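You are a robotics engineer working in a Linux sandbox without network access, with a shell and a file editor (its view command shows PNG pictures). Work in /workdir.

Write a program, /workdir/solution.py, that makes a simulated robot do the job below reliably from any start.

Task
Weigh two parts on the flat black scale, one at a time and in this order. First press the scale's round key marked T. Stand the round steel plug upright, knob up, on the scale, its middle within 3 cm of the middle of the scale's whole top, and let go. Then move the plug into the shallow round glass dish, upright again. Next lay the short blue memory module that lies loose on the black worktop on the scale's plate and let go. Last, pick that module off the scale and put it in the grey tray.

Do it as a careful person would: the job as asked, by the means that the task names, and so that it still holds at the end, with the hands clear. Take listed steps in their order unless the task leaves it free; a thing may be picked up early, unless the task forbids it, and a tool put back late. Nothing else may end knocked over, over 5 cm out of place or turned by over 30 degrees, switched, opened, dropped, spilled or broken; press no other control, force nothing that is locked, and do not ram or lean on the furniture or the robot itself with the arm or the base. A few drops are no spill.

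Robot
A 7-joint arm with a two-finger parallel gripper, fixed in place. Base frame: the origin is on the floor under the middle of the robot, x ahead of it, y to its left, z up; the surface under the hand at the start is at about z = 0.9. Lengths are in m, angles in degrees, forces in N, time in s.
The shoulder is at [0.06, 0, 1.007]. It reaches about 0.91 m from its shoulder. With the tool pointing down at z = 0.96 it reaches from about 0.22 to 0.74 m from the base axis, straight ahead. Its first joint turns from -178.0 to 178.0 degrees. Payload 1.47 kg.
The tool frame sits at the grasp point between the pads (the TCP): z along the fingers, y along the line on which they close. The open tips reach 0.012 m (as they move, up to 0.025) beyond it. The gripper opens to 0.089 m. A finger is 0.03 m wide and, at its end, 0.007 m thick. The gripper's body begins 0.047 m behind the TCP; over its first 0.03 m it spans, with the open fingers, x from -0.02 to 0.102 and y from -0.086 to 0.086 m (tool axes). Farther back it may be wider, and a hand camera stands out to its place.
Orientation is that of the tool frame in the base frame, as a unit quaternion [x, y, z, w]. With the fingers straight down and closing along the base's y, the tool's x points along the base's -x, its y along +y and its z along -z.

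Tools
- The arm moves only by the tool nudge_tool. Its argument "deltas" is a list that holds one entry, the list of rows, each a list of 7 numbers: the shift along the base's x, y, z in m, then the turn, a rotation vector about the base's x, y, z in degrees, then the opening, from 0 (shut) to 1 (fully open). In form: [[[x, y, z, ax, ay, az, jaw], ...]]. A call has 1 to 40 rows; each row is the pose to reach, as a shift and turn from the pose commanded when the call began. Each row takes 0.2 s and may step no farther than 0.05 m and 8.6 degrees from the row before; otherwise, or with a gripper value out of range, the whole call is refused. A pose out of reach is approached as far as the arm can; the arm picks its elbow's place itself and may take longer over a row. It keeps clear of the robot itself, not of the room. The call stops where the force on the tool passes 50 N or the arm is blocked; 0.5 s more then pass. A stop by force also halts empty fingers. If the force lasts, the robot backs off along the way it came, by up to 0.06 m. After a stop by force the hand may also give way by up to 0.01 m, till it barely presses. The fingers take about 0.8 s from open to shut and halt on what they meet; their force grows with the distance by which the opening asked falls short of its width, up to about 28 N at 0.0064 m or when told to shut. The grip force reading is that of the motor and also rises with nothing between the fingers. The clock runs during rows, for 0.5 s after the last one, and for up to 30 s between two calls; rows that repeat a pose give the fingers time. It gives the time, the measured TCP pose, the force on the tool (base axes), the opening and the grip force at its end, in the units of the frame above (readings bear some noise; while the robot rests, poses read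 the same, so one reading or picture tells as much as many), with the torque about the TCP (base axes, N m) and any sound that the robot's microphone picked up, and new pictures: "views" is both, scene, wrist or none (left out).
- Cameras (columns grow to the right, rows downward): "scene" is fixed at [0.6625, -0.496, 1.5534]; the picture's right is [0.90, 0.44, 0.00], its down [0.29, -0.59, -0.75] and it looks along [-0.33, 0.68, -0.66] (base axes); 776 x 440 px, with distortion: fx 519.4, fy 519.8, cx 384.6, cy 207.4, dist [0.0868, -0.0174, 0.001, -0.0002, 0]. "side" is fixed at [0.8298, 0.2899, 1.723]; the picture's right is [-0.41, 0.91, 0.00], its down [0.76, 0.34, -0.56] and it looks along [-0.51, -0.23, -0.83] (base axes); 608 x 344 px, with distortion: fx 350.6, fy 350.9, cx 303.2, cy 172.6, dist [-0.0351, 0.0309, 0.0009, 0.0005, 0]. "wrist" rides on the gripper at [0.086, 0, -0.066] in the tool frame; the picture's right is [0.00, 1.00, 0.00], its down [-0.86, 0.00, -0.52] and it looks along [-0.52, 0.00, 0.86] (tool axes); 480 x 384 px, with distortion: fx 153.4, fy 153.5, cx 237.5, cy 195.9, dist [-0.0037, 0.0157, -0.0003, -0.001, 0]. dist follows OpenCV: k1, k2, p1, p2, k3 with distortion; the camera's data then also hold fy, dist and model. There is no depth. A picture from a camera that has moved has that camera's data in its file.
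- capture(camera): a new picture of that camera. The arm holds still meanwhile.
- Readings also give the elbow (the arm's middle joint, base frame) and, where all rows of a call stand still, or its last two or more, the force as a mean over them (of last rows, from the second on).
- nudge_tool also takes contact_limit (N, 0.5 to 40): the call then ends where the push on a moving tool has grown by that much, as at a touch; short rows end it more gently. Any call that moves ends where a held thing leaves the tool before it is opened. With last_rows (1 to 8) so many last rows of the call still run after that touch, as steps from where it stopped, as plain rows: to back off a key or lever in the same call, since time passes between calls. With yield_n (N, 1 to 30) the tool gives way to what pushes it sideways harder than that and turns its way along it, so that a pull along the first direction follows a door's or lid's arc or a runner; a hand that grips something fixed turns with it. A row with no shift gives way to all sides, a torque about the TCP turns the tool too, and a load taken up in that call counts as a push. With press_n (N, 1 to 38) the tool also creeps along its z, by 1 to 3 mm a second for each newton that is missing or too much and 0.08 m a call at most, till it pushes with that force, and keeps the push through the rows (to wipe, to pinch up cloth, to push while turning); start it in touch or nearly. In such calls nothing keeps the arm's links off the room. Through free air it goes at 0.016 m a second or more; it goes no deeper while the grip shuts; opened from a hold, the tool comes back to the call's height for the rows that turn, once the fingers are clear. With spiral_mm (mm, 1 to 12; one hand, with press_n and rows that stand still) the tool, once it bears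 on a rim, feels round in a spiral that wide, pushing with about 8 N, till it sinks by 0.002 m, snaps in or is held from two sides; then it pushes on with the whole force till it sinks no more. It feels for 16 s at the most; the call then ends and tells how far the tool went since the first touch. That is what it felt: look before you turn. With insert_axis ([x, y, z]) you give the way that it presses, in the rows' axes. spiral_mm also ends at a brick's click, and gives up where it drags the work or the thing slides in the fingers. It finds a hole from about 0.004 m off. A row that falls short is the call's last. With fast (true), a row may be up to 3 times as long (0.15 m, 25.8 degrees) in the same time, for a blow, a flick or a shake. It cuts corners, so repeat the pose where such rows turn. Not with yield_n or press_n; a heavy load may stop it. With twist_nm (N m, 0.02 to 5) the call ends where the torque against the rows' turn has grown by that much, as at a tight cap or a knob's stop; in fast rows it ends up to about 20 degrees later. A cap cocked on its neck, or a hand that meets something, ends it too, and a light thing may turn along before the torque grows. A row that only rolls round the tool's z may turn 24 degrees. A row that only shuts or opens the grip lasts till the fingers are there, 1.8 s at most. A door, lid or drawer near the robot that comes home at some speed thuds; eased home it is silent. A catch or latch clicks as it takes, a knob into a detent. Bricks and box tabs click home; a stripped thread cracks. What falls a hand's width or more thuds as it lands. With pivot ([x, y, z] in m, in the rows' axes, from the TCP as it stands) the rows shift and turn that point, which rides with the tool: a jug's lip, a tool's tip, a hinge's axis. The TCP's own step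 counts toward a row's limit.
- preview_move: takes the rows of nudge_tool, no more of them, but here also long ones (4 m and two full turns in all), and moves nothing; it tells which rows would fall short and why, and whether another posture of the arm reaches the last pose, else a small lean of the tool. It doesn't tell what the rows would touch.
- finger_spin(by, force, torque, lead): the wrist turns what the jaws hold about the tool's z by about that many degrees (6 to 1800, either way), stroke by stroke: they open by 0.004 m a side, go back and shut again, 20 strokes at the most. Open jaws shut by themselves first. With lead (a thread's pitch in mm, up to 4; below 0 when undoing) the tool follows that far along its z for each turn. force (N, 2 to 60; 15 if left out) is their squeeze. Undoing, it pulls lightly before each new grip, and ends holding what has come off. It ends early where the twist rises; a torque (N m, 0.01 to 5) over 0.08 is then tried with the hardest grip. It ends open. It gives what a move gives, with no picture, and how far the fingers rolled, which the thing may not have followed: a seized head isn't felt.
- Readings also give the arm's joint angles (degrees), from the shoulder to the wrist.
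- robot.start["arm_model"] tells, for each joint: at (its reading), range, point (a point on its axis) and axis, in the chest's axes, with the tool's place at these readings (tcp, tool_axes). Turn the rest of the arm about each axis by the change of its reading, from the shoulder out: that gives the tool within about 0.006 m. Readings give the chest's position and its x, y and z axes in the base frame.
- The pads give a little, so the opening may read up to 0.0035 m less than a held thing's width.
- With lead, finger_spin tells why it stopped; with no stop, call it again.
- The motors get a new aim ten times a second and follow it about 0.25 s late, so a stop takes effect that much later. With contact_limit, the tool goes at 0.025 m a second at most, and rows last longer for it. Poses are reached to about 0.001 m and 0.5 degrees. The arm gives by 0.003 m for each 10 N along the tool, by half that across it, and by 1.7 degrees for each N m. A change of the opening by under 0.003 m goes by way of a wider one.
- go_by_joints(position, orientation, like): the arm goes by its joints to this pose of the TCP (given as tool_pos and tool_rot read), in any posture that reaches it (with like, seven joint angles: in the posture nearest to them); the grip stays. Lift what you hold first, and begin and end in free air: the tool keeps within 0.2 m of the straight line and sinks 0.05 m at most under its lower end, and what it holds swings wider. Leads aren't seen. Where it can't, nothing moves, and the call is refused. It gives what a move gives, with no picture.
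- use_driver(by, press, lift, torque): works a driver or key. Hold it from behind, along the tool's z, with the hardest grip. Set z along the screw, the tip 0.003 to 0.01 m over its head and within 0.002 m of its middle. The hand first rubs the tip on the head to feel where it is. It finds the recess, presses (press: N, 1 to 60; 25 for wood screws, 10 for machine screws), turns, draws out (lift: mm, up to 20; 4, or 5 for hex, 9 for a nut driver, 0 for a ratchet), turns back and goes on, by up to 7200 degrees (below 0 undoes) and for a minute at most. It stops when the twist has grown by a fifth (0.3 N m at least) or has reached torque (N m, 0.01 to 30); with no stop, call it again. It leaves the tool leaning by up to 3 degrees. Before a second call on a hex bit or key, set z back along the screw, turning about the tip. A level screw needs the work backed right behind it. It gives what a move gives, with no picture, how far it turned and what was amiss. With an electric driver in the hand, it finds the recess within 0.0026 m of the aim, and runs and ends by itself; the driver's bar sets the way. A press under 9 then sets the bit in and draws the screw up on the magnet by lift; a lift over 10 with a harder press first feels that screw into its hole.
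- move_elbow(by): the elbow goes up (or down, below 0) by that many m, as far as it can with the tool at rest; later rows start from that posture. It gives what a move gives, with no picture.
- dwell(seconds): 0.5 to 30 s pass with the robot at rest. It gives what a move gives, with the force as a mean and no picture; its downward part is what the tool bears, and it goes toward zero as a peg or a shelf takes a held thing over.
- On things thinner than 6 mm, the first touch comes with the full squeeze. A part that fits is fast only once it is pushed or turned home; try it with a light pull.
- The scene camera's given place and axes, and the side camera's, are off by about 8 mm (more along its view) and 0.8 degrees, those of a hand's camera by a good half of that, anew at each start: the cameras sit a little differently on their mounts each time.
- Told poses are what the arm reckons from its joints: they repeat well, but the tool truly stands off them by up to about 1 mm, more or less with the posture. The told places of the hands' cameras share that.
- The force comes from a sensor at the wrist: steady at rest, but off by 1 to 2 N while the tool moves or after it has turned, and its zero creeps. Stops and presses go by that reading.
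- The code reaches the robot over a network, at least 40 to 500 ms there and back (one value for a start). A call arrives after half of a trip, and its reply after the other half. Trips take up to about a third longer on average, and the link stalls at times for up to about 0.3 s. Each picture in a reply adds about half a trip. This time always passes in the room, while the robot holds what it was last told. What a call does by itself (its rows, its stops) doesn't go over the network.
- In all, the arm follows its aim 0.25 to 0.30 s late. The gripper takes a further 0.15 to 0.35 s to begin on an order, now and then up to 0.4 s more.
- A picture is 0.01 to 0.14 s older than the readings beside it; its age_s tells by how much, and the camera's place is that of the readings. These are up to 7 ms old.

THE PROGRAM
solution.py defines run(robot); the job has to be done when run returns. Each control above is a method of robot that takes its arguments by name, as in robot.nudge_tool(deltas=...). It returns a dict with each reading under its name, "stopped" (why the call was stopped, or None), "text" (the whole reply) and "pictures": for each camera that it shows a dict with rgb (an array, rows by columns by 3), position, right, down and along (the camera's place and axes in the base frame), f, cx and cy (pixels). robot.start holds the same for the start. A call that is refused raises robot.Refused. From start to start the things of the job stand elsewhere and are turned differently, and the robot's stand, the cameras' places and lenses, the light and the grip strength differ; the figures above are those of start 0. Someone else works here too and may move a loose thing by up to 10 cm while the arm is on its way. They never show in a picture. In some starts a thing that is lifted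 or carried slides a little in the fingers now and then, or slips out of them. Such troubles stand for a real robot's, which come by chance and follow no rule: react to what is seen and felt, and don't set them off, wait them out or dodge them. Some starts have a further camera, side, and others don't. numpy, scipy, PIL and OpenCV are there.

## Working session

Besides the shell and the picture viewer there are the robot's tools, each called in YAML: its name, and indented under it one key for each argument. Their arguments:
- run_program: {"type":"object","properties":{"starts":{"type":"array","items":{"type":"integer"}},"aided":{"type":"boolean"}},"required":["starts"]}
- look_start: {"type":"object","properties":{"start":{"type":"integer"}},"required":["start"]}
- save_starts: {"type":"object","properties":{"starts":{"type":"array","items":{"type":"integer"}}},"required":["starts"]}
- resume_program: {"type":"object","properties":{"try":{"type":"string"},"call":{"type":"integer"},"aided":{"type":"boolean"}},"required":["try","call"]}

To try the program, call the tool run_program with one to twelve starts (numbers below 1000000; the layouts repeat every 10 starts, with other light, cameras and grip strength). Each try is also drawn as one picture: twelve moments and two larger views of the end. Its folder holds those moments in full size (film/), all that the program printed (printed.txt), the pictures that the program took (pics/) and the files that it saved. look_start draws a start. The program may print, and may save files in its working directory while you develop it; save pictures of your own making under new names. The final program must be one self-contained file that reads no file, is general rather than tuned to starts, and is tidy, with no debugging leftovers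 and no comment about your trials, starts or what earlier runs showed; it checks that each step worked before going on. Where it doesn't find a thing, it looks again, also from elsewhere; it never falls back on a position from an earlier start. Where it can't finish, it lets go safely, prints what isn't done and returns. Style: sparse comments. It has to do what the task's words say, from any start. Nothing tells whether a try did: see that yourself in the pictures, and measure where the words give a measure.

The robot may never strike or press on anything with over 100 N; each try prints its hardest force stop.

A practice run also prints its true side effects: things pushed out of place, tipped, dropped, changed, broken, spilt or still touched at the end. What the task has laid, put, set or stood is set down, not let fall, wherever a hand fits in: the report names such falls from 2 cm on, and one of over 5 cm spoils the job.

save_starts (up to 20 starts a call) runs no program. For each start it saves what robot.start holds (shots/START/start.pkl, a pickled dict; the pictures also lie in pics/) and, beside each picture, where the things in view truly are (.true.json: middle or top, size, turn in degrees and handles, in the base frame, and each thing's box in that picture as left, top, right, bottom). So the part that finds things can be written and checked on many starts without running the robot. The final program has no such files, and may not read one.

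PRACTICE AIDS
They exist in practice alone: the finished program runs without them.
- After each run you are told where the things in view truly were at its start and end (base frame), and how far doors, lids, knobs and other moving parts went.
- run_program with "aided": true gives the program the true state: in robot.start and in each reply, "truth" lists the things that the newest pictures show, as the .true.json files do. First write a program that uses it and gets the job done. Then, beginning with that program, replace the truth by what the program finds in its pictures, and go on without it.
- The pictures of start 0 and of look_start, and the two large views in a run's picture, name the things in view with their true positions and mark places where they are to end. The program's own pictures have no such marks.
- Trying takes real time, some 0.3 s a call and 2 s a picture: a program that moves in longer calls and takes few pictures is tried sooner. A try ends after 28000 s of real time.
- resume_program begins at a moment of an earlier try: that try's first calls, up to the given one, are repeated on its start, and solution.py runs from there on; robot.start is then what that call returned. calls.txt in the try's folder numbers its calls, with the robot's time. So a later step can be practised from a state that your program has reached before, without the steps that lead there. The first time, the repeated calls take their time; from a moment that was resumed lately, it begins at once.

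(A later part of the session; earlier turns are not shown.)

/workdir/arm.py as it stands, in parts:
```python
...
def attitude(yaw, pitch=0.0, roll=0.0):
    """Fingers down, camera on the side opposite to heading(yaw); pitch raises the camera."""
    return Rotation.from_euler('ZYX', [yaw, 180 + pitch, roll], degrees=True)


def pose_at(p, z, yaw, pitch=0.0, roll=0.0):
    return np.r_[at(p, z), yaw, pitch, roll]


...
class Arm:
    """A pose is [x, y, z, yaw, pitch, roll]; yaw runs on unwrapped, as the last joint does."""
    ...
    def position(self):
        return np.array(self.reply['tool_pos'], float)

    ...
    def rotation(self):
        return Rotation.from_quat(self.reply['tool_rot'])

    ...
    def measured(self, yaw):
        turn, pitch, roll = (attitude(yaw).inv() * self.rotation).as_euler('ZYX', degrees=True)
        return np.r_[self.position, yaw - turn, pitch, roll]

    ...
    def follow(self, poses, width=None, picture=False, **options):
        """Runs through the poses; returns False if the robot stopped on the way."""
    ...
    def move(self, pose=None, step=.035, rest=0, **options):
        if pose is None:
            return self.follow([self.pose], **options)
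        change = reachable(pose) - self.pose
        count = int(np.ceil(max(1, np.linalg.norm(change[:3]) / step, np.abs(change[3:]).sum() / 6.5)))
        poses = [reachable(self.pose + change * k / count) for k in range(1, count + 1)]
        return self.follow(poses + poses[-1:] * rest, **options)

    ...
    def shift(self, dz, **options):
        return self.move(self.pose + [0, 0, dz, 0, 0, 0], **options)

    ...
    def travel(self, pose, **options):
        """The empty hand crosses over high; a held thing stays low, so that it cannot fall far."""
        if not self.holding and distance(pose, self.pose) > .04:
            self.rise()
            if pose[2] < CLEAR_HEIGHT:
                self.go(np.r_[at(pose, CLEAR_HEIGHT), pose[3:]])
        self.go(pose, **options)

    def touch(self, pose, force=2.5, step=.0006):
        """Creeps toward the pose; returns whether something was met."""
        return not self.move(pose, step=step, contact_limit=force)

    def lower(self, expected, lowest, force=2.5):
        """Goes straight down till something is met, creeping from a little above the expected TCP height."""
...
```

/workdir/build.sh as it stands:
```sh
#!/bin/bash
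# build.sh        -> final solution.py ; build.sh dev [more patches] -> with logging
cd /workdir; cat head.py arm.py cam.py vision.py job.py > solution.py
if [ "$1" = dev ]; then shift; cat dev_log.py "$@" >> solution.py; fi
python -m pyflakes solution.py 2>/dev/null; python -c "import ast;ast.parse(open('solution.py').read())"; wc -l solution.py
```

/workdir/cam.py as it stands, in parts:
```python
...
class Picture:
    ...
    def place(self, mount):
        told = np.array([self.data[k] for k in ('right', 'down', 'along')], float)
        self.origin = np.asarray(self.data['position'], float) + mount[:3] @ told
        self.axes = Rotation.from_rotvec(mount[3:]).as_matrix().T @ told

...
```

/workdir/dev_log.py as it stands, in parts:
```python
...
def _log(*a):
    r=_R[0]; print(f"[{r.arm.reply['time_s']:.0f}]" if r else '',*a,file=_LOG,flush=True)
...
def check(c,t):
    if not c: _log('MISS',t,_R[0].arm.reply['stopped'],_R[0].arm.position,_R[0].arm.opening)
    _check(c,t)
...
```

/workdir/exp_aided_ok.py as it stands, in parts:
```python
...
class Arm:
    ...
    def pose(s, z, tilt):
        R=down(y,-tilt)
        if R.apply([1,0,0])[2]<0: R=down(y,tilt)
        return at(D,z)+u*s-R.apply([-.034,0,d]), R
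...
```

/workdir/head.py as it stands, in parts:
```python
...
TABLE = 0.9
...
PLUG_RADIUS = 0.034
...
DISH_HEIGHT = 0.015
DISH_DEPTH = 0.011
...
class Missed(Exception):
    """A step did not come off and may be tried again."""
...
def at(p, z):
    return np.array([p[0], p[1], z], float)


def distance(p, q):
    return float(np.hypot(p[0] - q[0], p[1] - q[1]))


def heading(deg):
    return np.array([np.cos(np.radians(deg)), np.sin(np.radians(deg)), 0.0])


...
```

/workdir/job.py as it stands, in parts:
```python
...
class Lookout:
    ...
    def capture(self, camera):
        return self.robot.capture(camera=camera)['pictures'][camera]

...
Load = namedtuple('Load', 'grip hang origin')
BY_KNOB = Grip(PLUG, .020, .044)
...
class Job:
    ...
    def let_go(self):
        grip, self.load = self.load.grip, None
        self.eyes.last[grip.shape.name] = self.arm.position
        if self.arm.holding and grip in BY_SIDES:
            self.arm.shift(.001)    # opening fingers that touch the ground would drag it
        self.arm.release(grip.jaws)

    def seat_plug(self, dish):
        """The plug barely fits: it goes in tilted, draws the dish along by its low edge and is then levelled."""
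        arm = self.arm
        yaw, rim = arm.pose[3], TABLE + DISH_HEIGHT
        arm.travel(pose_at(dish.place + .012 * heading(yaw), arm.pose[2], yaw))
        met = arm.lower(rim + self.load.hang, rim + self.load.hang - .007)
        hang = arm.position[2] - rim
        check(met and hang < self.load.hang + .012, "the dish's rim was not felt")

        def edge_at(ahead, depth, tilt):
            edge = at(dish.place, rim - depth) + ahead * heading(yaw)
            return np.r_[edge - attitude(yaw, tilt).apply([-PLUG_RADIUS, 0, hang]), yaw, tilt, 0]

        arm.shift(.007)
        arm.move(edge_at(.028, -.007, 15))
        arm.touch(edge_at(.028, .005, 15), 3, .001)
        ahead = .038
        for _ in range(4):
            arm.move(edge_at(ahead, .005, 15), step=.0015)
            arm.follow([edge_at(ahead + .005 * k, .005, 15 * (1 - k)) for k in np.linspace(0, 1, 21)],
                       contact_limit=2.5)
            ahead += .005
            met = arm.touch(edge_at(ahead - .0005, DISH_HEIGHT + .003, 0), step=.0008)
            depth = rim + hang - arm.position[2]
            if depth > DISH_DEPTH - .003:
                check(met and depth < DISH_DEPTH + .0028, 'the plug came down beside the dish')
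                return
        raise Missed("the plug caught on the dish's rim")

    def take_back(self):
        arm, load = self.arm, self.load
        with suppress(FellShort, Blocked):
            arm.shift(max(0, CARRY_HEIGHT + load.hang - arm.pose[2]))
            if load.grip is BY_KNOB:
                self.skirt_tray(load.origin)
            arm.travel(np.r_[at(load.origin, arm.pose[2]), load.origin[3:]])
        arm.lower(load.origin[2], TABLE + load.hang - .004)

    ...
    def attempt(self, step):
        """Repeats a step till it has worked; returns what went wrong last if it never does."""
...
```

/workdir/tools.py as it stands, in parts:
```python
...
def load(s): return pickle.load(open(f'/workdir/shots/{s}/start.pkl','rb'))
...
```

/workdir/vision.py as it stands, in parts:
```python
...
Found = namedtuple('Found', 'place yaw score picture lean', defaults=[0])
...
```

```bash
cd /workdir && cp solution.py solution_final_034.py && cat dev_log.py; ls runs/034_start55/film; sed -n 50,80p runs/034_start55/calls.txt | tr '\n' ';'
```

```text
# ---- dev logging
_LOG=open('log.txt','w'); _R=[None]; _T={}; _N=[0]
def _log(*a):
    r=_R[0]; print(f"[{r.arm.reply['time_s']:.0f}]" if r else '',*a,file=_LOG,flush=True)
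_NAMES={'plug':'plug','dish':'glass dish','module':'laptop memory module','tray':'laptop tray','scale':'bench scale pan','display':'bench scale pan'}
_find=find
def find(picture,shape,near,within):
    f=_find(picture,shape,near,within); e=''
    for t in _R[0].arm.reply.get('truth',[]):
        if t['name']==_NAMES[shape.name] and not (shape.name=='module' and t['size'][2]<.0025):
            c=np.array(t.get('centre',t.get('top')))
            if shape.name in('scale','display'): c=c-.104*heading(45)
            e=f"err {1000*distance(c,f.place):.1f}"+(f" z{c[2]:.3f} t{t.get('tilt')}" if shape.name in('module','plug') else '')
    _log('  find',shape.name,f.place.round(3),f'y{f.yaw:.0f} s{f.score:.2f} d{1000*distance(near,f.place):.0f}',e); return f
_search=search
def search(p,shape,a):
    r=_search(p,shape,a); _log('  search',shape.name,[q[:2].round(3).tolist() for q in r]); return r
_fit=fit_mount
def fit_mount(v):
    m,e=_fit(v); _log('  mount',m.round(5).tolist(),round(e,2)); return m,e
_check=check
def check(c,t):
    if not c: _log('MISS',t,_R[0].arm.reply['stopped'],_R[0].arm.position,_R[0].arm.opening)
    _check(c,t)
_follow=Arm.follow
def _f(self,poses,*a,**k):
    try: ok=_follow(self,poses,*a,**k)
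    except Slipped: _log('SLIP',self.position,self.opening); print('SLIP',self.position); raise
    if not ok: _log('    stop',self.reply['stopped'][:28],self.pose.round(4).tolist(),'tips',self.tips().round(4))
    return ok
Arm.follow=_f
_grasp=Arm.grasp
def _g(self,*a):
    try: _grasp(self,*a)
    finally: _log('    grasp',self.opening)
Arm.grasp=_g
_att=Job.attempt
def _a(self,step):
    _R[0]=self; _log('STEP',step.__name__); return _att(self,step)
Job.attempt=_a
_cg=Job.choose_grip
def _c(self,m):
    g,p,y=_cg(self,m); _log('  GRIP','ends' if g.turn else 'sides',g.turn,g.shift,round(y)); return g,p,y
Job.choose_grip=_c
np.set_printoptions(suppress=True,linewidth=200)

_df=Job.draw_forward
def _d(self,m):
    _log('  DRAG',m.place.round(3)); return _df(self,m)
Job.draw_forward=_d

_b=Arm.burden.fget
def _bu(self):
    v=_b(self); _log('    burden module',round(v,2)); return v
Arm.burden=property(_bu)
_fs=FellShort.__init__
def _fi(self,*a):
    _log('SHORT',_R[0].arm.position,_R[0].arm.opening); _fs(self,*a)
FellShort.__init__=_fi

_wl=with_lean
def with_lean(p):
    _find_log=globals()['find']; globals()['find']=_find
    try: r=_wl(p)
    finally: globals()['find']=_find_log
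    if r.lean: _log('  LEAN',r.lean,round(r.yaw),round(r.score,2),r.place.round(3))
    return r

_wr=way_round
def way_round(*a):
    r=_wr(*a); _log('  WAY',[c.round(3).tolist() for c in r]); return r

def _bi(self,*a):
    _log('MISS blocked',_R[0].arm.position,_R[0].arm.reply['stopped']); Exception.__init__(self,*a)
Blocked.__init__=_bi
00_0s.png
01_24s.png
02_44s.png
03_71s.png
04_94s.png
05_116s.png
06_151s.png
07_178s.png
08_225s.png
09_286s.png
10_335s.png
11_410s.png
50 131.9 s nudge_tool;51 133.0 s nudge_tool;52 134.6 s nudge_tool;53 136.3 s nudge_tool;54 137.6 s nudge_tool;55 139.6 s nudge_tool;56 143.1 s nudge_tool;57 144.7 s nudge_tool;58 146.8 s nudge_tool;59 150.8 s nudge_tool;60 151.9 s nudge_tool;61 153.3 s nudge_tool;62 156.7 s nudge_tool;63 159.0 s nudge_tool;64 161.9 s nudge_tool;65 165.2 s nudge_tool;66 167.8 s nudge_tool;67 169.8 s nudge_tool;68 171.7 s nudge_tool;69 173.5 s nudge_tool;70 178.5 s nudge_tool;71 180.5 s nudge_tool;72 183.3 s nudge_tool;73 186.8 s nudge_tool;74 188.2 s nudge_tool;75 189.4 s nudge_tool;76 193.2 s nudge_tool;77 196.0 s nudge_tool;78 198.0 s nudge_tool;79 199.8 s nudge_tool;80 201.4 s nudge_tool;
```

```bash
cd /workdir && python3 - <<'E'
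from PIL import Image
ims=[Image.open(f'runs/034_start55/pics/{n}_wrist.png').convert('RGB') for n in ('060','076','109','110','123','142')]
W,H=ims[0].size
S=Image.new('RGB',(W*3,H*2))
for i,im in enumerate(ims): S.paste(im,((i%3)*W,(i//3)*H))
S.save('v55.png')
E
```

```text
(no output)
```

View /workdir/v55.png

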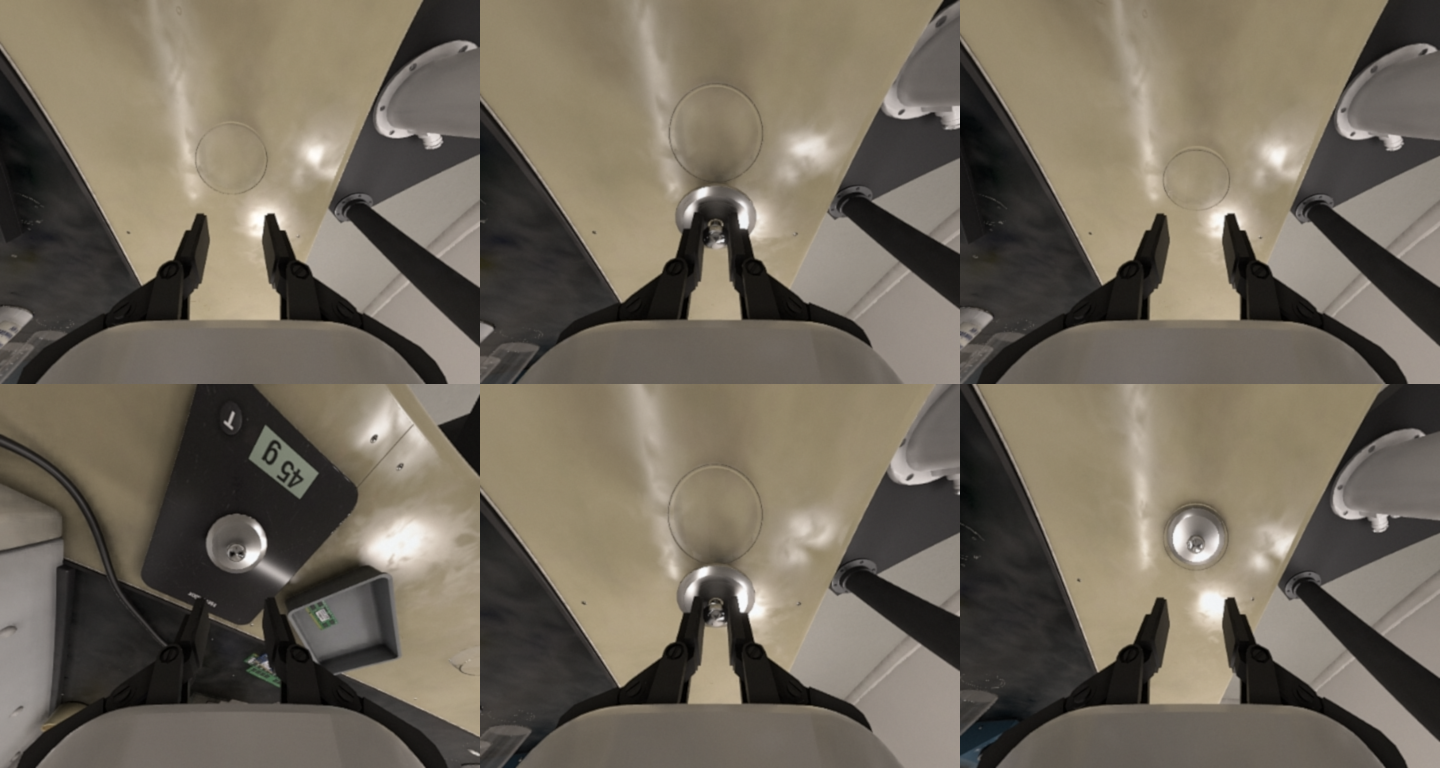

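```bash
cd /workdir && cat > dev_seat.py <<'E'

_fo2=Arm.follow
_SEAT=[False]
def _f2(self,poses,*a,**k):
    ok=_fo2(self,poses,*a,**k)
    if _SEAT[0]:
        tr={t['name']:t for t in self.reply.get('truth',[])}
        _log('      seat',len(poses),ok,self.position.round(4),self.measured(self.pose[3])[3:].round(1),np.round(self.reply['force'],1),np.round(self.reply.get('moment',[0]),2),round(self.opening,4))
    return ok
Arm.follow=_f2
_sp=Job.seat_plug
def _s(self,dish):
    _log('  SEAT dish',dish.place.round(4),'hang',round(self.load.hang,4))
    _SEAT[0]=True
    try: return _sp(self,dish)
    finally: _SEAT[0]=False
Job.seat_plug=_s

def run(robot):
    job = Job(robot)
    for st in ('get_ready','tare','weigh_plug','store_plug'):
        e=job.attempt(getattr(job,st))
        if e: print(st,e); break
E
./build.sh dev dev_seat.py
```

```text
1161 solution.py
```

run_program:
  starts: [55]
  aided: true

```text
start 55: the program ran to its end; ended at 173 s after 69 calls; force stops 0; side effects: none; picture: runs/035_start55/film.png
truly, at the start (base frame, m): bench scale tare button middle [0.579, -0.135, 0.919], slid to -0.0 (shut 0.0, open 0.002); plug middle [0.344, 0.025, 0.913], turned -91.0 degrees; bench scale pan top [0.614, -0.022, 0.918], turned -45.0 degrees; glass dish middle [0.237, 0.269, 0.907], turned 66.0 degrees; laptop memory module middle [0.596, 0.233, 0.905], turned 117.0 degrees; laptop tray middle [0.466, 0.142, 0.916], turned 107.0 degrees; thick silicone tubing middle [0.603, 0.425, 1.087]; thin PTFE tubing middle [0.682, 0.373, 1.154]; white vent plug middle [0.502, 0.5, 1.034], turned -45.0 degrees; luer collar middle [0.596, 0.471, 1.078], turned -100.0 degrees; laptop memory module middle [0.494, 0.114, 0.905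], turned 114.0 degrees; blue ported cap middle [0.512, 0.501, 0.976], turned -45.0 degrees; flow cell middle [0.527, 0.418, 0.943], turned -66.0 degrees; white vent plug middle [0.589, 0.452, 1.008], turned -45.0 degrees; white vent plug middle [0.459, 0.53, 1.014], turned -45.0 degrees; bluish PTFE tubing middle [0.462, 0.554, 1.057]
truly, at the end (base frame, m): bench scale tare button middle [0.579, -0.135, 0.919], slid to -0.0 (shut 0.0, open 0.002); plug middle [0.231, 0.275, 0.917], turned -43.0 degrees; bench scale pan top [0.614, -0.022, 0.918], turned -45.0 degrees; glass dish middle [0.232, 0.275, 0.907], turned 66.0 degrees; laptop memory module middle [0.596, 0.233, 0.905], turned 117.0 degrees; laptop tray middle [0.466, 0.142, 0.916], turned 107.0 degrees; memory module middle [0.394, 0.495, 0.919], turned -71.0 degrees; memory module middle [0.422, 0.48, 0.933], turned -71.0 degrees; memory module middle [0.407, 0.491, 0.919], turned -71.0 degrees; slotted board rack middle [0.418, 0.494, 0.915], turned -71.0 degrees; memory module middle [0.432, 0.485, 0.92], turned -71.0 degrees; memory module middle [0.435, 0.51, 0.919], turned -71.0 degrees; flow cell middle [0.527, 0.418, 0.943], turned -66.0 degrees; white vent plug middle [0.459, 0.53, 1.014], turned -45.0 degrees; white vent plug middle [0.502, 0.5, 1.034], turned -45.0 degrees; blue ported cap middle [0.469, 0.54, 0.966], turned -45.0 degrees
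truly, parts that move: bench scale tare button slides from 0 (shut) to 2 (open) mm: -0 at the start, -0 to 1.5 on the way, -0 at the end; white tube clamp turns from 0 (shut) to 60 (open) degrees: -0 at the start, -0 to -0 on the way, -0 at the end; tube clamp catch slides from 0 (shut) to 5 (open) mm: -0 at the start, -0 to -0 on the way, -0 at the end; pump power switch turns from -14 (shut) to 14 (open) degrees: 14 at the start, 14 to 14 on the way, 14 at the end
```

```bash
cd /workdir && grep -A22 SEAT runs/035_start55/log.txt | cut -c1-200; cat > solution.py <<'E'
import numpy as np
from scipy.spatial.transform import Rotation
def run(robot):
    s=robot.start
    print(s['stopped'], s['tool_pos'], Rotation.from_quat(s['tool_rot']).as_euler('ZYX',degrees=True).round(1), s['force'], s.get('moment'), s['opening'])
    r=robot.capture(camera='wrist')
    for t in r.get('truth',[]):
        if t['name'] in('plug','glass dish'): print({k:v for k,v in t.items() if k!='box'})
E
```

```text
[143]   SEAT dish [0.2375 0.2695 0.9   ] hang 0.0334
[144]       seat 2 True [0.2282 0.2777 0.9749] [134.7  -0.2  -0.2] [-0.1  0.4 -0.5] [-0.07  0.   -0.01] 0.02
[146]       seat 6 True [0.2288 0.2779 0.9563] [134.7  -0.   -0.3] [ 0.   0.  -0.6] [-0.01 -0.02  0.  ] 0.02
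[151]     stop stopped in row 18: the force [0.2287, 0.2782, 0.948, 134.7162, 0.0441, -0.1058] tips [0.922 0.922]
[151]       seat 26 False [0.2287 0.2782 0.948 ] [134.7   0.   -0.1] [-0.3  0.   0.3] [ 0.   -0.04  0.  ] 0.02
[152]       seat 1 True [0.2284 0.2781 0.9552] [134.6  -0.   -0.3] [-0.3  0.1 -0.4] [-0.01 -0.04  0.01] 0.02
[153]       seat 3 True [0.2348 0.2727 0.9632] [134.7  15.    0.1] [-0.4  0.3 -0.2] [-0.03 -0.05  0.  ] 0.02
[156]       seat 13 True [0.2346 0.2719 0.9506] [134.5  14.9   0. ] [ 0.2  0.2 -0.4] [-0.02  0.04  0.  ] 0.02
[159]       seat 7 True [0.2282 0.2793 0.9503] [134.6  15.    0.2] [ 0.2 -0.3 -0.3] [0.06 0.02 0.02] 0.02
[164]       seat 21 True [0.2312 0.2759 0.9427] [134.6   0.   -0.1] [-0.2 -0.6 -0.9] [ 0.07 -0.03  0.  ] 0.02
[167]     stop stopped in row 10: the force [0.2313, 0.2759, 0.937, 134.6105, 0.0, 0.0] tips [0.911 0.911]
[167]       seat 17 False [0.2313 0.2759 0.937 ] [134.6   0.    0. ] [-0.3 -0.1  0.3] [ 0.04 -0.04 -0.01] 0.02
[173]   find plug [0.231 0.275 0.904] y0 s0.72 d1 err 0.5 z0.917 t0
```

resume_program:
  try: "034_start55"
  call: 64
  aided: true

```text
start 55: the program ran to its end; ended at 163 s after 1 calls; force stops 0; side effects: bench sink drain1 plug is still touched; picture: runs/036_start55/film.png
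truly, at the start (base frame, m): bench scale tare button middle [0.579, -0.135, 0.919], slid to -0.0 (shut 0.0, open 0.002); plug middle [0.344, 0.025, 0.913], turned -91.0 degrees; bench scale pan top [0.614, -0.022, 0.918], turned -45.0 degrees; glass dish middle [0.237, 0.269, 0.907], turned 66.0 degrees; laptop memory module middle [0.596, 0.233, 0.905], turned 117.0 degrees; laptop tray middle [0.466, 0.142, 0.916], turned 107.0 degrees; thick silicone tubing middle [0.603, 0.425, 1.087]; thin PTFE tubing middle [0.682, 0.373, 1.154]; white vent plug middle [0.502, 0.5, 1.034], turned -45.0 degrees; luer collar middle [0.596, 0.471, 1.078], turned -100.0 degrees; laptop memory module middle [0.494, 0.114, 0.905], turned 114.0 degrees; blue ported cap middle [0.512, 0.501, 0.976], turned -45.0 degrees; flow cell middle [0.527, 0.418, 0.943], turned -66.0 degrees; white vent plug middle [0.589, 0.452, 1.008], turned -45.0 degrees; white vent plug middle [0.459, 0.53, 1.014], turned -45.0 degrees; bluish PTFE tubing middle [0.462, 0.554, 1.057]
truly, at the end (base frame, m): bench scale tare button middle [0.579, -0.135, 0.919], slid to -0.0 (shut 0.0, open 0.002); plug middle [0.231, 0.273, 0.926], turned -44.0 degrees; bench scale pan top [0.614, -0.022, 0.918], turned -45.0 degrees; glass dish middle [0.232, 0.272, 0.907], turned 64.0 degrees; laptop memory module middle [0.596, 0.233, 0.905], turned 117.0 degrees; laptop tray middle [0.466, 0.142, 0.916], turned 107.0 degrees; memory module middle [0.394, 0.495, 0.919], turned -71.0 degrees; memory module middle [0.407, 0.491, 0.919], turned -71.0 degrees; memory module middle [0.422, 0.48, 0.933], turned -71.0 degrees; slotted board rack middle [0.418, 0.494, 0.915], turned -71.0 degrees; memory module middle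 [0.432, 0.485, 0.92], turned -71.0 degrees; memory module middle [0.435, 0.51, 0.919], turned -71.0 degrees; laptop memory module middle [0.494, 0.114, 0.905], turned 114.0 degrees; flow cell middle [0.527, 0.418, 0.943], turned -66.0 degrees; white vent plug middle [0.459, 0.53, 1.014], turned -45.0 degrees; feed bottle middle [0.469, 0.54, 0.95], turned -45.0 degrees
truly, parts that move: bench scale tare button slides from 0 (shut) to 2 (open) mm: -0 at the start, -0 to 1.5 on the way, -0 at the end; white tube clamp turns from 0 (shut) to 60 (open) degrees: -0 at the start, -0 to -0 on the way, -0 at the end; tube clamp catch slides from 0 (shut) to 5 (open) mm: -0 at the start, -0 to -0 on the way, -0 at the end; pump power switch turns from -14 (shut) to 14 (open) degrees: 14 at the start, 14 to 14 on the way, 14 at the end
stopped in row 11: the force on the tool changed by as much as was asked; the commanded pose now lies on the row's line, as far along as the tool got [0.2282, 0.2761, 0.9489] [ -44.6   -8.9 -179.9] [0.0, -0.2, -0.4] [0.01, 0.02, -0.02] 0.02
{'name': 'plug', 'centre': [0.231, 0.273, 0.926], 'size': [0.068, 0.068, 0.027], 'yaw': -44.0, 'tilt': 7, 'foot_top_z': [0.909, 0.944], 'handles': [[0.23, 0.274, 0.935]]}
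{'name': 'glass dish', 'centre': [0.232, 0.272, 0.907], 'size': [0.076, 0.076, 0.015], 'yaw': 64.0, 'tilt': 0, 'foot_top_z': [0.9, 0.915]}
```

```bash
cd /workdir && cat > dev_exp.py <<'E'

def run(robot):
    job=Job(robot); _R[0]=job; arm=job.arm
    arm.width=.008; arm.holding=True
    def st(tag):
        r=robot.capture(camera='wrist'); T={t['name']:t for t in r.get('truth',[])}
        p,d=T.get('plug'),T.get('glass dish')
        f=robot.dwell(seconds=.5)
        _log(tag,arm.reply['stopped'] and arm.reply['stopped'][:18],arm.position.round(4),arm.measured(135)[3:].round(1),np.round(f['force'],1),np.round(f['moment'],3),
             p and (p['centre'],p['yaw'],p['tilt']), d and (d['centre'],d['yaw'],d['tilt']))
    yaw=134.7; rim=.915; hang=.033; place=np.array([.2375,.2695,.9])
    def edge_at(ahead, depth, tilt):
        edge = at(place, rim - depth) + ahead * heading(yaw)
        return np.r_[edge - attitude(yaw, tilt).apply([-PLUG_RADIUS, 0, hang]), yaw, tilt, 0]
    st('start')
    ahead=.038
    arm.move(edge_at(ahead, .005, 15), step=.0015); st('drag')
    for _ in range(3):
        arm.follow([edge_at(ahead + .005 * k, .005, 15 * (1 - k)) for k in np.linspace(0, 1, 21)], contact_limit=2.5); st('level')
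        ahead += .005
        met = arm.touch(edge_at(ahead - .0005, DISH_HEIGHT + .003, 0), step=.0008); st('down')
        if rim + hang - arm.position[2] > .008: break
        arm.move(edge_at(ahead, .005, 15), step=.0015); st('drag')
E
./build.sh dev dev_exp.py; sed -n 56,66p runs/034_start55/calls.txt
```

```text
1161 solution.py
56 143.1 s nudge_tool
57 144.7 s nudge_tool
58 146.8 s nudge_tool
59 150.8 s nudge_tool
60 151.9 s nudge_tool
61 153.3 s nudge_tool
62 156.7 s nudge_tool
63 159.0 s nudge_tool
64 161.9 s nudge_tool
65 165.2 s nudge_tool
66 167.8 s nudge_tool
```

resume_program:
  try: "034_start55"
  call: 62
  aided: true

```text
start 55: the program ran to its end; ended at 204 s after 32 calls; force stops 0; side effects: bench sink drain1 plug is still touched; picture: runs/037_start55/film.png
truly, at the start (base frame, m): bench scale tare button middle [0.579, -0.135, 0.919], slid to -0.0 (shut 0.0, open 0.002); plug middle [0.344, 0.025, 0.913], turned -91.0 degrees; bench scale pan top [0.614, -0.022, 0.918], turned -45.0 degrees; glass dish middle [0.237, 0.269, 0.907], turned 66.0 degrees; laptop memory module middle [0.596, 0.233, 0.905], turned 117.0 degrees; laptop tray middle [0.466, 0.142, 0.916], turned 107.0 degrees; thick silicone tubing middle [0.603, 0.425, 1.087]; thin PTFE tubing middle [0.682, 0.373, 1.154]; white vent plug middle [0.502, 0.5, 1.034], turned -45.0 degrees; luer collar middle [0.596, 0.471, 1.078], turned -100.0 degrees; laptop memory module middle [0.494, 0.114, 0.905], turned 114.0 degrees; blue ported cap middle [0.512, 0.501, 0.976], turned -45.0 degrees; flow cell middle [0.527, 0.418, 0.943], turned -66.0 degrees; white vent plug middle [0.589, 0.452, 1.008], turned -45.0 degrees; white vent plug middle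 [0.459, 0.53, 1.014], turned -45.0 degrees; bluish PTFE tubing middle [0.462, 0.554, 1.057]
truly, at the end (base frame, m): bench scale tare button middle [0.579, -0.135, 0.919], slid to -0.0 (shut 0.0, open 0.002); plug middle [0.222, 0.286, 0.928], turned -45.0 degrees; bench scale pan top [0.614, -0.022, 0.918], turned -45.0 degrees; glass dish middle [0.223, 0.284, 0.907], turned 68.0 degrees; laptop memory module middle [0.596, 0.233, 0.905], turned 117.0 degrees; laptop tray middle [0.466, 0.142, 0.916], turned 107.0 degrees; memory module middle [0.394, 0.495, 0.919], turned -71.0 degrees; memory module middle [0.407, 0.491, 0.919], turned -71.0 degrees; memory module middle [0.422, 0.48, 0.933], turned -71.0 degrees; slotted board rack middle [0.418, 0.494, 0.915], turned -71.0 degrees; memory module middle [0.432, 0.485, 0.92], turned -71.0 degrees; memory module middle [0.435, 0.51, 0.919], turned -71.0 degrees; flow cell middle [0.527, 0.418, 0.943], turned -66.0 degrees; laptop memory module middle [0.494, 0.114, 0.905], turned 114.0 degrees; white vent plug middle [0.459, 0.53, 1.014], turned -45.0 degrees; feed bottle middle [0.469, 0.54, 0.95], turned -45.0 degrees
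truly, parts that move: bench scale tare button slides from 0 (shut) to 2 (open) mm: -0 at the start, -0 to 1.5 on the way, -0 at the end; white tube clamp turns from 0 (shut) to 60 (open) degrees: -0 at the start, -0 to -0 on the way, -0 at the end; tube clamp catch slides from 0 (shut) to 5 (open) mm: -0 at the start, -0 to -0 on the way, -0 at the end; pump power switch turns from -14 (shut) to 14 (open) degrees: 14 at the start, 14 to 14 on the way, 14 at the end
```

```bash
cd /workdir && cat runs/037_start55/log.txt | grep -v "    stop" | cut -c1-220
```

```text
[157] start None [0.2337 0.2709 0.9513] [135.4  15.1   0.2] [ 0.2  0.1 -0.7] [-0.02  0.02  0.  ] ([0.238, 0.266, 0.929], -44.0, 13) ([0.237, 0.269, 0.907], 66.0, 0)
[161] drag None [0.2283 0.2786 0.9509] [135.   14.9  -0.2] [-0.2 -0.1 -0.2] [ 0.02 -0.01  0.01] ([0.233, 0.274, 0.928], -45.0, 13) ([0.234, 0.272, 0.907], 65.0, 0)
[166] level stopped in row 13: [0.2296 0.277  0.9476] [134.9   7.1  -0.1] [ 0.2 -0.3 -0.6] [0.05 0.02 0.  ] ([0.232, 0.274, 0.925], -45.0, 6) ([0.232, 0.274, 0.907], 66.0, 0)
[171] down stopped in row 11: [0.2299 0.2768 0.9415] [134.8   3.8   0.2] [-0.1  0.1  0. ] [0.   0.01 0.  ] ([0.231, 0.275, 0.919], -45.0, 2) ([0.232, 0.275, 0.907], 66.0, 0)
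[175] drag None [0.2243 0.2831 0.9512] [134.6  14.8  -0.2] [ 0.3 -0.1 -0.4] [ 0.02  0.04 -0.01] ([0.229, 0.278, 0.929], -45.0, 13) ([0.23, 0.277, 0.907], 66.0, 0)
[182] level None [0.2277 0.2795 0.9438] [134.7  -0.2  -0.2] [-0.3 -0.1 -0.7] [ 0.01 -0.03  0.  ] ([0.228, 0.279, 0.921], -45.0, 2) ([0.227, 0.279, 0.907], 68.0, 0)
[186] down stopped in row 4:  [0.2276 0.2798 0.9416] [134.7  -0.1  -0.1] [0.1 0.2 0. ] [-0.02  0.    0.  ] ([0.228, 0.279, 0.919], -45.0, 2) ([0.227, 0.279, 0.907], 68.0, 0)
[190] drag None [0.2213 0.2859 0.951 ] [134.5  14.8  -0. ] [ 0.1  0.4 -0.5] [-0.06  0.   -0.01] ([0.226, 0.281, 0.928], -45.0, 13) ([0.227, 0.28, 0.907], 68.0, 0)
[194] level stopped in row 9:  [0.2226 0.2846 0.9485] [134.5  10.2   0. ] [ 0.2 -0.2 -0.4] [0.04 0.04 0.  ] ([0.225, 0.281, 0.926], -45.0, 8) ([0.226, 0.28, 0.907], 68.0, 0)
[198] down stopped in row 4:  [0.2225 0.2845 0.9472] [134.3   8.6   0. ] [ 0.  -0.2  0.5] [-0.01 -0.01  0.  ] ([0.225, 0.282, 0.924], -45.0, 7) ([0.226, 0.281, 0.907], 69.0, 0)
[202] drag None [0.2174 0.2903 0.9501] [134.8  14.9  -0. ] [ 0.   0.  -0.4] [ 0.01  0.   -0.01] ([0.222, 0.286, 0.928], -45.0, 13) ([0.223, 0.284, 0.907], 68.0, 0)
```

```bash
cd /workdir && cat > solution.py <<'E'
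import numpy as np
from scipy.spatial.transform import Rotation
def run(robot):
    s=robot.start
    print(s['stopped'], s['tool_pos'], Rotation.from_quat(s['tool_rot']).as_euler('ZYX',degrees=True).round(1), s['force'], s.get('moment'), s['opening'])
    r=robot.capture(camera='wrist')
    for t in r.get('truth',[]):
        if t['name'] in('plug','glass dish'): print({k:v for k,v in t.items() if k!='box'})
E
```

```text
(no output)
```

resume_program:
  try: "034_start55"
  call: 59
  aided: true

```text
start 55: the program ran to its end; ended at 151 s after 1 calls; force stops 0; side effects: bench sink drain1 plug is still touched; picture: runs/038_start55/film.png
truly, at the start (base frame, m): bench scale tare button middle [0.579, -0.135, 0.919], slid to -0.0 (shut 0.0, open 0.002); plug middle [0.344, 0.025, 0.913], turned -91.0 degrees; bench scale pan top [0.614, -0.022, 0.918], turned -45.0 degrees; glass dish middle [0.237, 0.269, 0.907], turned 66.0 degrees; laptop memory module middle [0.596, 0.233, 0.905], turned 117.0 degrees; laptop tray middle [0.466, 0.142, 0.916], turned 107.0 degrees; thick silicone tubing middle [0.603, 0.425, 1.087]; thin PTFE tubing middle [0.682, 0.373, 1.154]; white vent plug middle [0.502, 0.5, 1.034], turned -45.0 degrees; luer collar middle [0.596, 0.471, 1.078], turned -100.0 degrees; laptop memory module middle [0.494, 0.114, 0.905], turned 114.0 degrees; blue ported cap middle [0.512, 0.501, 0.976], turned -45.0 degrees; flow cell middle [0.527, 0.418, 0.943], turned -66.0 degrees; white vent plug middle [0.589, 0.452, 1.008], turned -45.0 degrees; white vent plug middle [0.459, 0.53, 1.014], turned -45.0 degrees; bluish PTFE tubing middle [0.462, 0.554, 1.057]
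truly, at the end (base frame, m): bench scale tare button middle [0.579, -0.135, 0.919], slid to -0.0 (shut 0.0, open 0.002); plug middle [0.228, 0.276, 0.929], turned -43.0 degrees; bench scale pan top [0.614, -0.022, 0.918], turned -45.0 degrees; glass dish middle [0.237, 0.269, 0.907], turned 66.0 degrees; laptop memory module middle [0.596, 0.233, 0.905], turned 117.0 degrees; laptop tray middle [0.466, 0.142, 0.916], turned 107.0 degrees; memory module middle [0.394, 0.495, 0.919], turned -71.0 degrees; memory module middle [0.407, 0.491, 0.919], turned -71.0 degrees; memory module middle [0.422, 0.48, 0.933], turned -71.0 degrees; slotted board rack middle [0.418, 0.494, 0.915], turned -71.0 degrees; memory module middle [0.432, 0.485, 0.92], turned -71.0 degrees; memory module middle [0.435, 0.51, 0.919], turned -71.0 degrees; laptop memory module middle [0.494, 0.114, 0.905], turned 114.0 degrees; flow cell middle [0.527, 0.418, 0.943], turned -66.0 degrees; white vent plug middle [0.459, 0.53, 1.014], turned -45.0 degrees; feed bottle middle [0.469, 0.54, 0.95], turned -45.0 degrees
truly, parts that move: bench scale tare button slides from 0 (shut) to 2 (open) mm: -0 at the start, -0 to 1.5 on the way, -0 at the end; white tube clamp turns from 0 (shut) to 60 (open) degrees: -0 at the start, -0 to -0 on the way, -0 at the end; tube clamp catch slides from 0 (shut) to 5 (open) mm: -0 at the start, -0 to -0 on the way, -0 at the end; pump power switch turns from -14 (shut) to 14 (open) degrees: 14 at the start, 14 to 14 on the way, 14 at the end
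stopped in row 16: the force on the tool changed by as much as was asked; the commanded pose now lies on the row's line, as far along as the tool got [0.2279, 0.2765, 0.9488] [-4.440e+01  1.000e-01 -1.799e+02] [-0.1, -0.1, -0.1] [0.0, 0.0, 0.0] 0.02
{'name': 'plug', 'centre': [0.228, 0.276, 0.929], 'size': [0.068, 0.068, 0.027], 'yaw': -43.0, 'tilt': 0, 'foot_top_z': [0.915, 0.942], 'handles': [[0.228, 0.276, 0.938]]}
{'name': 'glass dish', 'centre': [0.237, 0.269, 0.907], 'size': [0.076, 0.076, 0.015], 'yaw': 66.0, 'tilt': 0, 'foot_top_z': [0.9, 0.915]}
```

```bash
cd /workdir && cp job.py old/job_034.py && python3 - <<'E'
s=open('job.py').read()
a=s.index("    def seat_plug(self, dish):"); b=s.index("    def take_back(self):")
new='''    def seat_plug(self, dish):
        """Measures the depth from a fresh touch of the rim each time, as the plug may slide in the fingers."""
        arm = self.arm
        place, yaw, rim = dish.place, arm.pose[3], TABLE + DISH_HEIGHT
        for _ in range(3):
            arm.travel(pose_at(place + .012 * heading(yaw), arm.pose[2], yaw))
            met = arm.lower(rim + self.load.hang, rim + self.load.hang - .007)
            hang = arm.position[2] - rim
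            check(met and hang < self.load.hang + .012, "the dish's rim was not felt")
            met = self.tip_in(place, yaw, hang)
            depth = rim + hang - arm.position[2]
            if depth > DISH_DEPTH - .003:
                check(met and depth < DISH_DEPTH + .0028, 'the plug came down beside the dish')
                return
            place = arm.position + arm.rotation.apply([0, 0, hang])
            arm.shift(depth + .014, step=.003)
        raise Missed("the plug caught on the dish's rim")

    def tip_in(self, place, yaw, hang):
        """The plug barely fits: it goes in tilted, draws the dish along by its low edge and is then levelled."""
        def edge_at(ahead, depth, tilt):
            edge = at(place, TABLE + DISH_HEIGHT - depth) + ahead * heading(yaw)
            return np.r_[edge - attitude(yaw, tilt).apply([-PLUG_RADIUS, 0, hang]), yaw, tilt, 0]

        arm = self.arm
        arm.shift(.007)
        arm.move(edge_at(.028, -.007, 15))
        arm.touch(edge_at(.028, .005, 15), 3, .001)
        arm.move(edge_at(.038, .005, 15), step=.0015)
        arm.follow([edge_at(.038 + .005 * k, .005, 15 * (1 - k)) for k in np.linspace(0, 1, 21)], contact_limit=2.5)
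        return arm.touch(edge_at(.0425, DISH_HEIGHT + .003, 0), step=.0008)

'''
open('job.py','w').write(s[:a]+new+s[b:])
E
cat > dev_exp.py <<'E'

def run(robot):
    job=Job(robot); _R[0]=job; arm=job.arm
    arm.width=.008; arm.holding=True
    job.load=Load(BY_KNOB,.0334,arm.pose.copy())
    job.seat_plug(Found(np.array([.2375,.2695,.9]),0,1,None))
    job.let_go()
E
sed '/^def run(robot):/,$d' dev_seat.py > dev_seatlog.py
./build.sh dev dev_seatlog.py dev_exp.py
```

```text
1166 solution.py
```

resume_program:
  try: "034_start55"
  call: 56
  aided: true

```text
start 55: the program ran to its end; ended at 194 s after 22 calls; force stops 0; side effects: none; picture: runs/039_start55/film.png
truly, at the start (base frame, m): bench scale tare button middle [0.579, -0.135, 0.919], slid to -0.0 (shut 0.0, open 0.002); plug middle [0.344, 0.025, 0.913], turned -91.0 degrees; bench scale pan top [0.614, -0.022, 0.918], turned -45.0 degrees; glass dish middle [0.237, 0.269, 0.907], turned 66.0 degrees; laptop memory module middle [0.596, 0.233, 0.905], turned 117.0 degrees; laptop tray middle [0.466, 0.142, 0.916], turned 107.0 degrees; thick silicone tubing middle [0.603, 0.425, 1.087]; thin PTFE tubing middle [0.682, 0.373, 1.154]; white vent plug middle [0.502, 0.5, 1.034], turned -45.0 degrees; luer collar middle [0.596, 0.471, 1.078], turned -100.0 degrees; laptop memory module middle [0.494, 0.114, 0.905], turned 114.0 degrees; blue ported cap middle [0.512, 0.501, 0.976], turned -45.0 degrees; flow cell middle [0.527, 0.418, 0.943], turned -66.0 degrees; white vent plug middle [0.589, 0.452, 1.008], turned -45.0 degrees; white vent plug middle [0.459, 0.53, 1.014], turned -45.0 degrees; bluish PTFE tubing middle [0.462, 0.554, 1.057]
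truly, at the end (base frame, m): bench scale tare button middle [0.579, -0.135, 0.919], slid to -0.0 (shut 0.0, open 0.002); plug middle [0.226, 0.282, 0.917], turned -44.0 degrees; bench scale pan top [0.614, -0.022, 0.918], turned -45.0 degrees; glass dish middle [0.226, 0.282, 0.907], turned 68.0 degrees; laptop memory module middle [0.596, 0.233, 0.905], turned 117.0 degrees; laptop tray middle [0.466, 0.142, 0.916], turned 107.0 degrees; memory module middle [0.394, 0.495, 0.919], turned -71.0 degrees; memory module middle [0.422, 0.48, 0.933], turned -71.0 degrees; memory module middle [0.407, 0.491, 0.919], turned -71.0 degrees; slotted board rack middle [0.418, 0.494, 0.915], turned -71.0 degrees; memory module middle [0.432, 0.485, 0.92], turned -71.0 degrees; memory module middle [0.435, 0.51, 0.919], turned -71.0 degrees; flow cell middle [0.527, 0.418, 0.943], turned -66.0 degrees; laptop memory module middle [0.494, 0.114, 0.905], turned 114.0 degrees; white vent plug middle [0.459, 0.53, 1.014], turned -45.0 degrees; white vent plug middle [0.502, 0.5, 1.034], turned -45.0 degrees
truly, parts that move: bench scale tare button slides from 0 (shut) to 2 (open) mm: -0 at the start, -0 to 1.5 on the way, -0 at the end; white tube clamp turns from 0 (shut) to 60 (open) degrees: -0 at the start, -0 to -0 on the way, -0 at the end; tube clamp catch slides from 0 (shut) to 5 (open) mm: -0 at the start, -0 to -0 on the way, -0 at the end; pump power switch turns from -14 (shut) to 14 (open) degrees: 14 at the start, 14 to 14 on the way, 14 at the end
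```

```bash
cd /workdir && cat runs/039_start55/log.txt | grep -v "    stop" | cut -c1-220
```

```text
[143]   SEAT dish [0.2375 0.2695 0.9   ] hang 0.0334
[145]       seat 2 True [0.2293 0.2775 0.9745] [135.5   0.1   0. ] [-0.5 -0.1 -0.4] [ 0.   -0.06  0.  ] 0.02
[147]       seat 7 True [0.2294 0.2779 0.956 ] [135.6   0.3  -0. ] [-0.6  0.2 -0.1] [-0.03 -0.08  0.  ] 0.02
[151]       seat 26 False [0.2296 0.278  0.9488] [135.6   0.3  -0. ] [0.2 0.  0.3] [0.02 0.03 0.  ] 0.02
[152]       seat 1 True [0.2291 0.2776 0.9555] [135.6   0.3  -0. ] [-0.3  0.  -0.6] [ 0.   -0.03  0.01] 0.02
[153]       seat 3 True [0.2348 0.2719 0.9634] [135.5  14.9   0.3] [-0.1  0.1 -0.5] [0.   0.   0.01] 0.02
[157]       seat 13 True [0.2347 0.2721 0.9516] [135.5  14.8   0.2] [ 0.   0.  -0.3] [0.02 0.   0.01] 0.02
[159]       seat 7 True [0.2274 0.2784 0.9512] [135.5  14.9   0.3] [-0.1 -0.1 -0.3] [ 0.04 -0.03  0.01] 0.02
[163]       seat 21 False [0.2294 0.2775 0.9485] [135.7   6.3   0.3] [-0.4 -0.1 -0.9] [ 0.   -0.05  0.  ] 0.02
[166]       seat 23 False [0.2305 0.277  0.942 ] [135.8   3.7   0.1] [ 0.1  0.1 -0.3] [-0.04  0.02 -0.01] 0.02
[168]       seat 7 True [0.2303 0.2768 0.963 ] [135.8   3.7   0.1] [ 0.3  0.1 -0.6] [-0.01  0.04  0.  ] 0.02
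[169]       seat 1 True [0.2242 0.2837 0.9628] [135.2  -0.4  -0. ] [ 0.3 -0.2 -1. ] [0.02 0.02 0.  ] 0.02
[170]       seat 3 True [0.2236 0.2835 0.9565] [135.2  -0.4  -0. ] [ 0.1  0.1 -0.3] [-0.01  0.02  0.  ] 0.02
[173]       seat 26 False [0.2236 0.2836 0.9518] [135.2  -0.4   0.1] [0.5 0.  0.3] [0.03 0.03 0.  ] 0.02
[174]       seat 1 True [0.2231 0.2833 0.9586] [135.2  -0.4   0.1] [ 0.  -0.1 -0.5] [0.01 0.   0.  ] 0.02
[176]       seat 3 True [0.2286 0.2794 0.9664] [135.6  15.1  -0.3] [ 0.1  0.7 -0.1] [-0.08  0.02 -0.02] 0.02
[179]       seat 13 True [0.229  0.2789 0.9538] [135.6  15.1  -0.3] [-0.1 -0.2 -0.4] [0.03 0.   0.  ] 0.02
[182]       seat 7 True [0.2218 0.2862 0.954 ] [135.7  15.1  -0.2] [ 0.2 -0.2 -0.8] [0.04 0.02 0.  ] 0.02
[185]       seat 21 False [0.2239 0.2833 0.9512] [135.7   6.5  -0.3] [-0.3  0.   0.5] [-0.02 -0.07  0.02] 0.02
[189]       seat 23 False [0.2249 0.2828 0.9412] [135.7   2.   -0.1] [-0.1 -0.2  0.3] [0.03 0.03 0.01] 0.02
```

```bash
cd /workdir && cat > dev_exp.py <<'E'

def run(robot):
    job=Job(robot); _R[0]=job; arm=job.arm
    arm.width=.008; arm.holding=True
    job.load=Load(BY_KNOB,.0334,arm.pose.copy())
    def truth():
        T={t['name']:t for t in robot.capture(camera='wrist').get('truth',[])}
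        return T.get('plug'),T.get('glass dish')
    n=[0]; ti=job.tip_in
    def cnt(*a): n[0]+=1; return ti(*a)
    job.tip_in=cnt
    z=arm.pose[2]
    for u,v in ((0,.003),(0,-.003),(.004,0),(-.004,0),(0,.005),(.003,-.005),(.006,.002)):
        yaw=arm.pose[3]; p,d=truth(); d0=np.array(d['centre']); n[0]=0
        try: job.seat_plug(Found(at(d0,.9)+u*heading(yaw)+v*heading(yaw+90),0,1,None)); res='ok'
        except Missed as e: res=str(e)
        p,d=truth()
        print(u,v,res,'tries',n[0],'plug',p['centre'],p['tilt'],'dish',d['centre'],d['tilt'],'moved',round(1000*distance(d0,d['centre'])))
        arm.shift(.03,step=.003)
        arm.move(pose_at(arm.pose[:3]+.05*heading(yaw),z,yaw))
E
./build.sh dev dev_seatlog.py dev_exp.py; sed -n 52,60p runs/034_start56/calls.txt
```

```text
1179 solution.py
52 123.0 s nudge_tool
53 124.4 s nudge_tool
54 125.3 s nudge_tool
55 127.5 s nudge_tool
56 130.6 s nudge_tool
57 131.9 s nudge_tool
58 133.7 s nudge_tool
59 137.7 s nudge_tool
60 138.7 s nudge_tool
```

resume_program:
  try: "034_start55"
  call: 56
  aided: true

```text
start 55: the program ran to its end; ended at 385 s after 111 calls; force stops 0; side effects: bar dish was pushed out of place; bench sink drain1 plug is still touched; picture: runs/040_start55/film.png
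truly, at the start (base frame, m): bench scale tare button middle [0.579, -0.135, 0.919], slid to -0.0 (shut 0.0, open 0.002); plug middle [0.344, 0.025, 0.913], turned -91.0 degrees; bench scale pan top [0.614, -0.022, 0.918], turned -45.0 degrees; glass dish middle [0.237, 0.269, 0.907], turned 66.0 degrees; laptop memory module middle [0.596, 0.233, 0.905], turned 117.0 degrees; laptop tray middle [0.466, 0.142, 0.916], turned 107.0 degrees; thick silicone tubing middle [0.603, 0.425, 1.087]; thin PTFE tubing middle [0.682, 0.373, 1.154]; white vent plug middle [0.502, 0.5, 1.034], turned -45.0 degrees; luer collar middle [0.596, 0.471, 1.078], turned -100.0 degrees; laptop memory module middle [0.494, 0.114, 0.905], turned 114.0 degrees; blue ported cap middle [0.512, 0.501, 0.976], turned -45.0 degrees; flow cell middle [0.527, 0.418, 0.943], turned -66.0 degrees; white vent plug middle [0.589, 0.452, 1.008], turned -45.0 degrees; white vent plug middle [0.459, 0.53, 1.014], turned -45.0 degrees; bluish PTFE tubing middle [0.462, 0.554, 1.057]
truly, at the end (base frame, m): bench scale tare button middle [0.579, -0.135, 0.919], slid to -0.0 (shut 0.0, open 0.002); plug middle [0.144, 0.354, 0.955], turned -43.0 degrees; bench scale pan top [0.614, -0.022, 0.918], turned -45.0 degrees; glass dish middle [0.179, 0.319, 0.907], turned 64.0 degrees; laptop memory module middle [0.596, 0.233, 0.905], turned 117.0 degrees; laptop tray middle [0.466, 0.142, 0.916], turned 107.0 degrees; memory module middle [0.394, 0.495, 0.919], turned -71.0 degrees; memory module middle [0.407, 0.491, 0.919], turned -71.0 degrees; memory module middle [0.422, 0.48, 0.933], turned -71.0 degrees; slotted board rack middle [0.418, 0.494, 0.915], turned -71.0 degrees; memory module middle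 [0.432, 0.485, 0.92], turned -71.0 degrees; memory module middle [0.435, 0.51, 0.919], turned -71.0 degrees; white vent plug middle [0.459, 0.53, 1.014], turned -45.0 degrees; blue ported cap middle [0.469, 0.54, 0.966], turned -45.0 degrees; flow cell middle [0.527, 0.418, 0.943], turned -66.0 degrees; feed bottle middle [0.469, 0.54, 0.95], turned -45.0 degrees
truly, parts that move: bench scale tare button slides from 0 (shut) to 2 (open) mm: -0 at the start, -0 to -0 on the way, -0 at the end
0 0.003 ok tries 1 plug [0.229, 0.273, 0.918] 0 dish [0.23, 0.272, 0.907] 0 moved 8
0 -0.003 ok tries 1 plug [0.225, 0.28, 0.918] 0 dish [0.225, 0.28, 0.907] 0 moved 9
0.004 0 ok tries 1 plug [0.216, 0.288, 0.918] 0 dish [0.216, 0.288, 0.907] 0 moved 13
-0.004 0 ok tries 1 plug [0.213, 0.29, 0.919] 3 dish [0.214, 0.29, 0.907] 0 moved 4
0 0.005 ok tries 1 plug [0.205, 0.291, 0.92] 5 dish [0.205, 0.29, 0.907] 0 moved 9
0.003 -0.005 ok tries 2 plug [0.196, 0.307, 0.918] 0 dish [0.196, 0.307, 0.907] 0 moved 20
0.006 0.002 ok tries 2 plug [0.179, 0.319, 0.918] 1 dish [0.179, 0.319, 0.907] 0 moved 21
```

```bash
cd /workdir && ./build.sh && awk 'length>120' solution.py | wc -l && grep -n -E "open\(|truth|_log|pickle" solution.py; diff solution.py solution_final_034.py | wc -l
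```

```text
1064 solution.py
0
51
```

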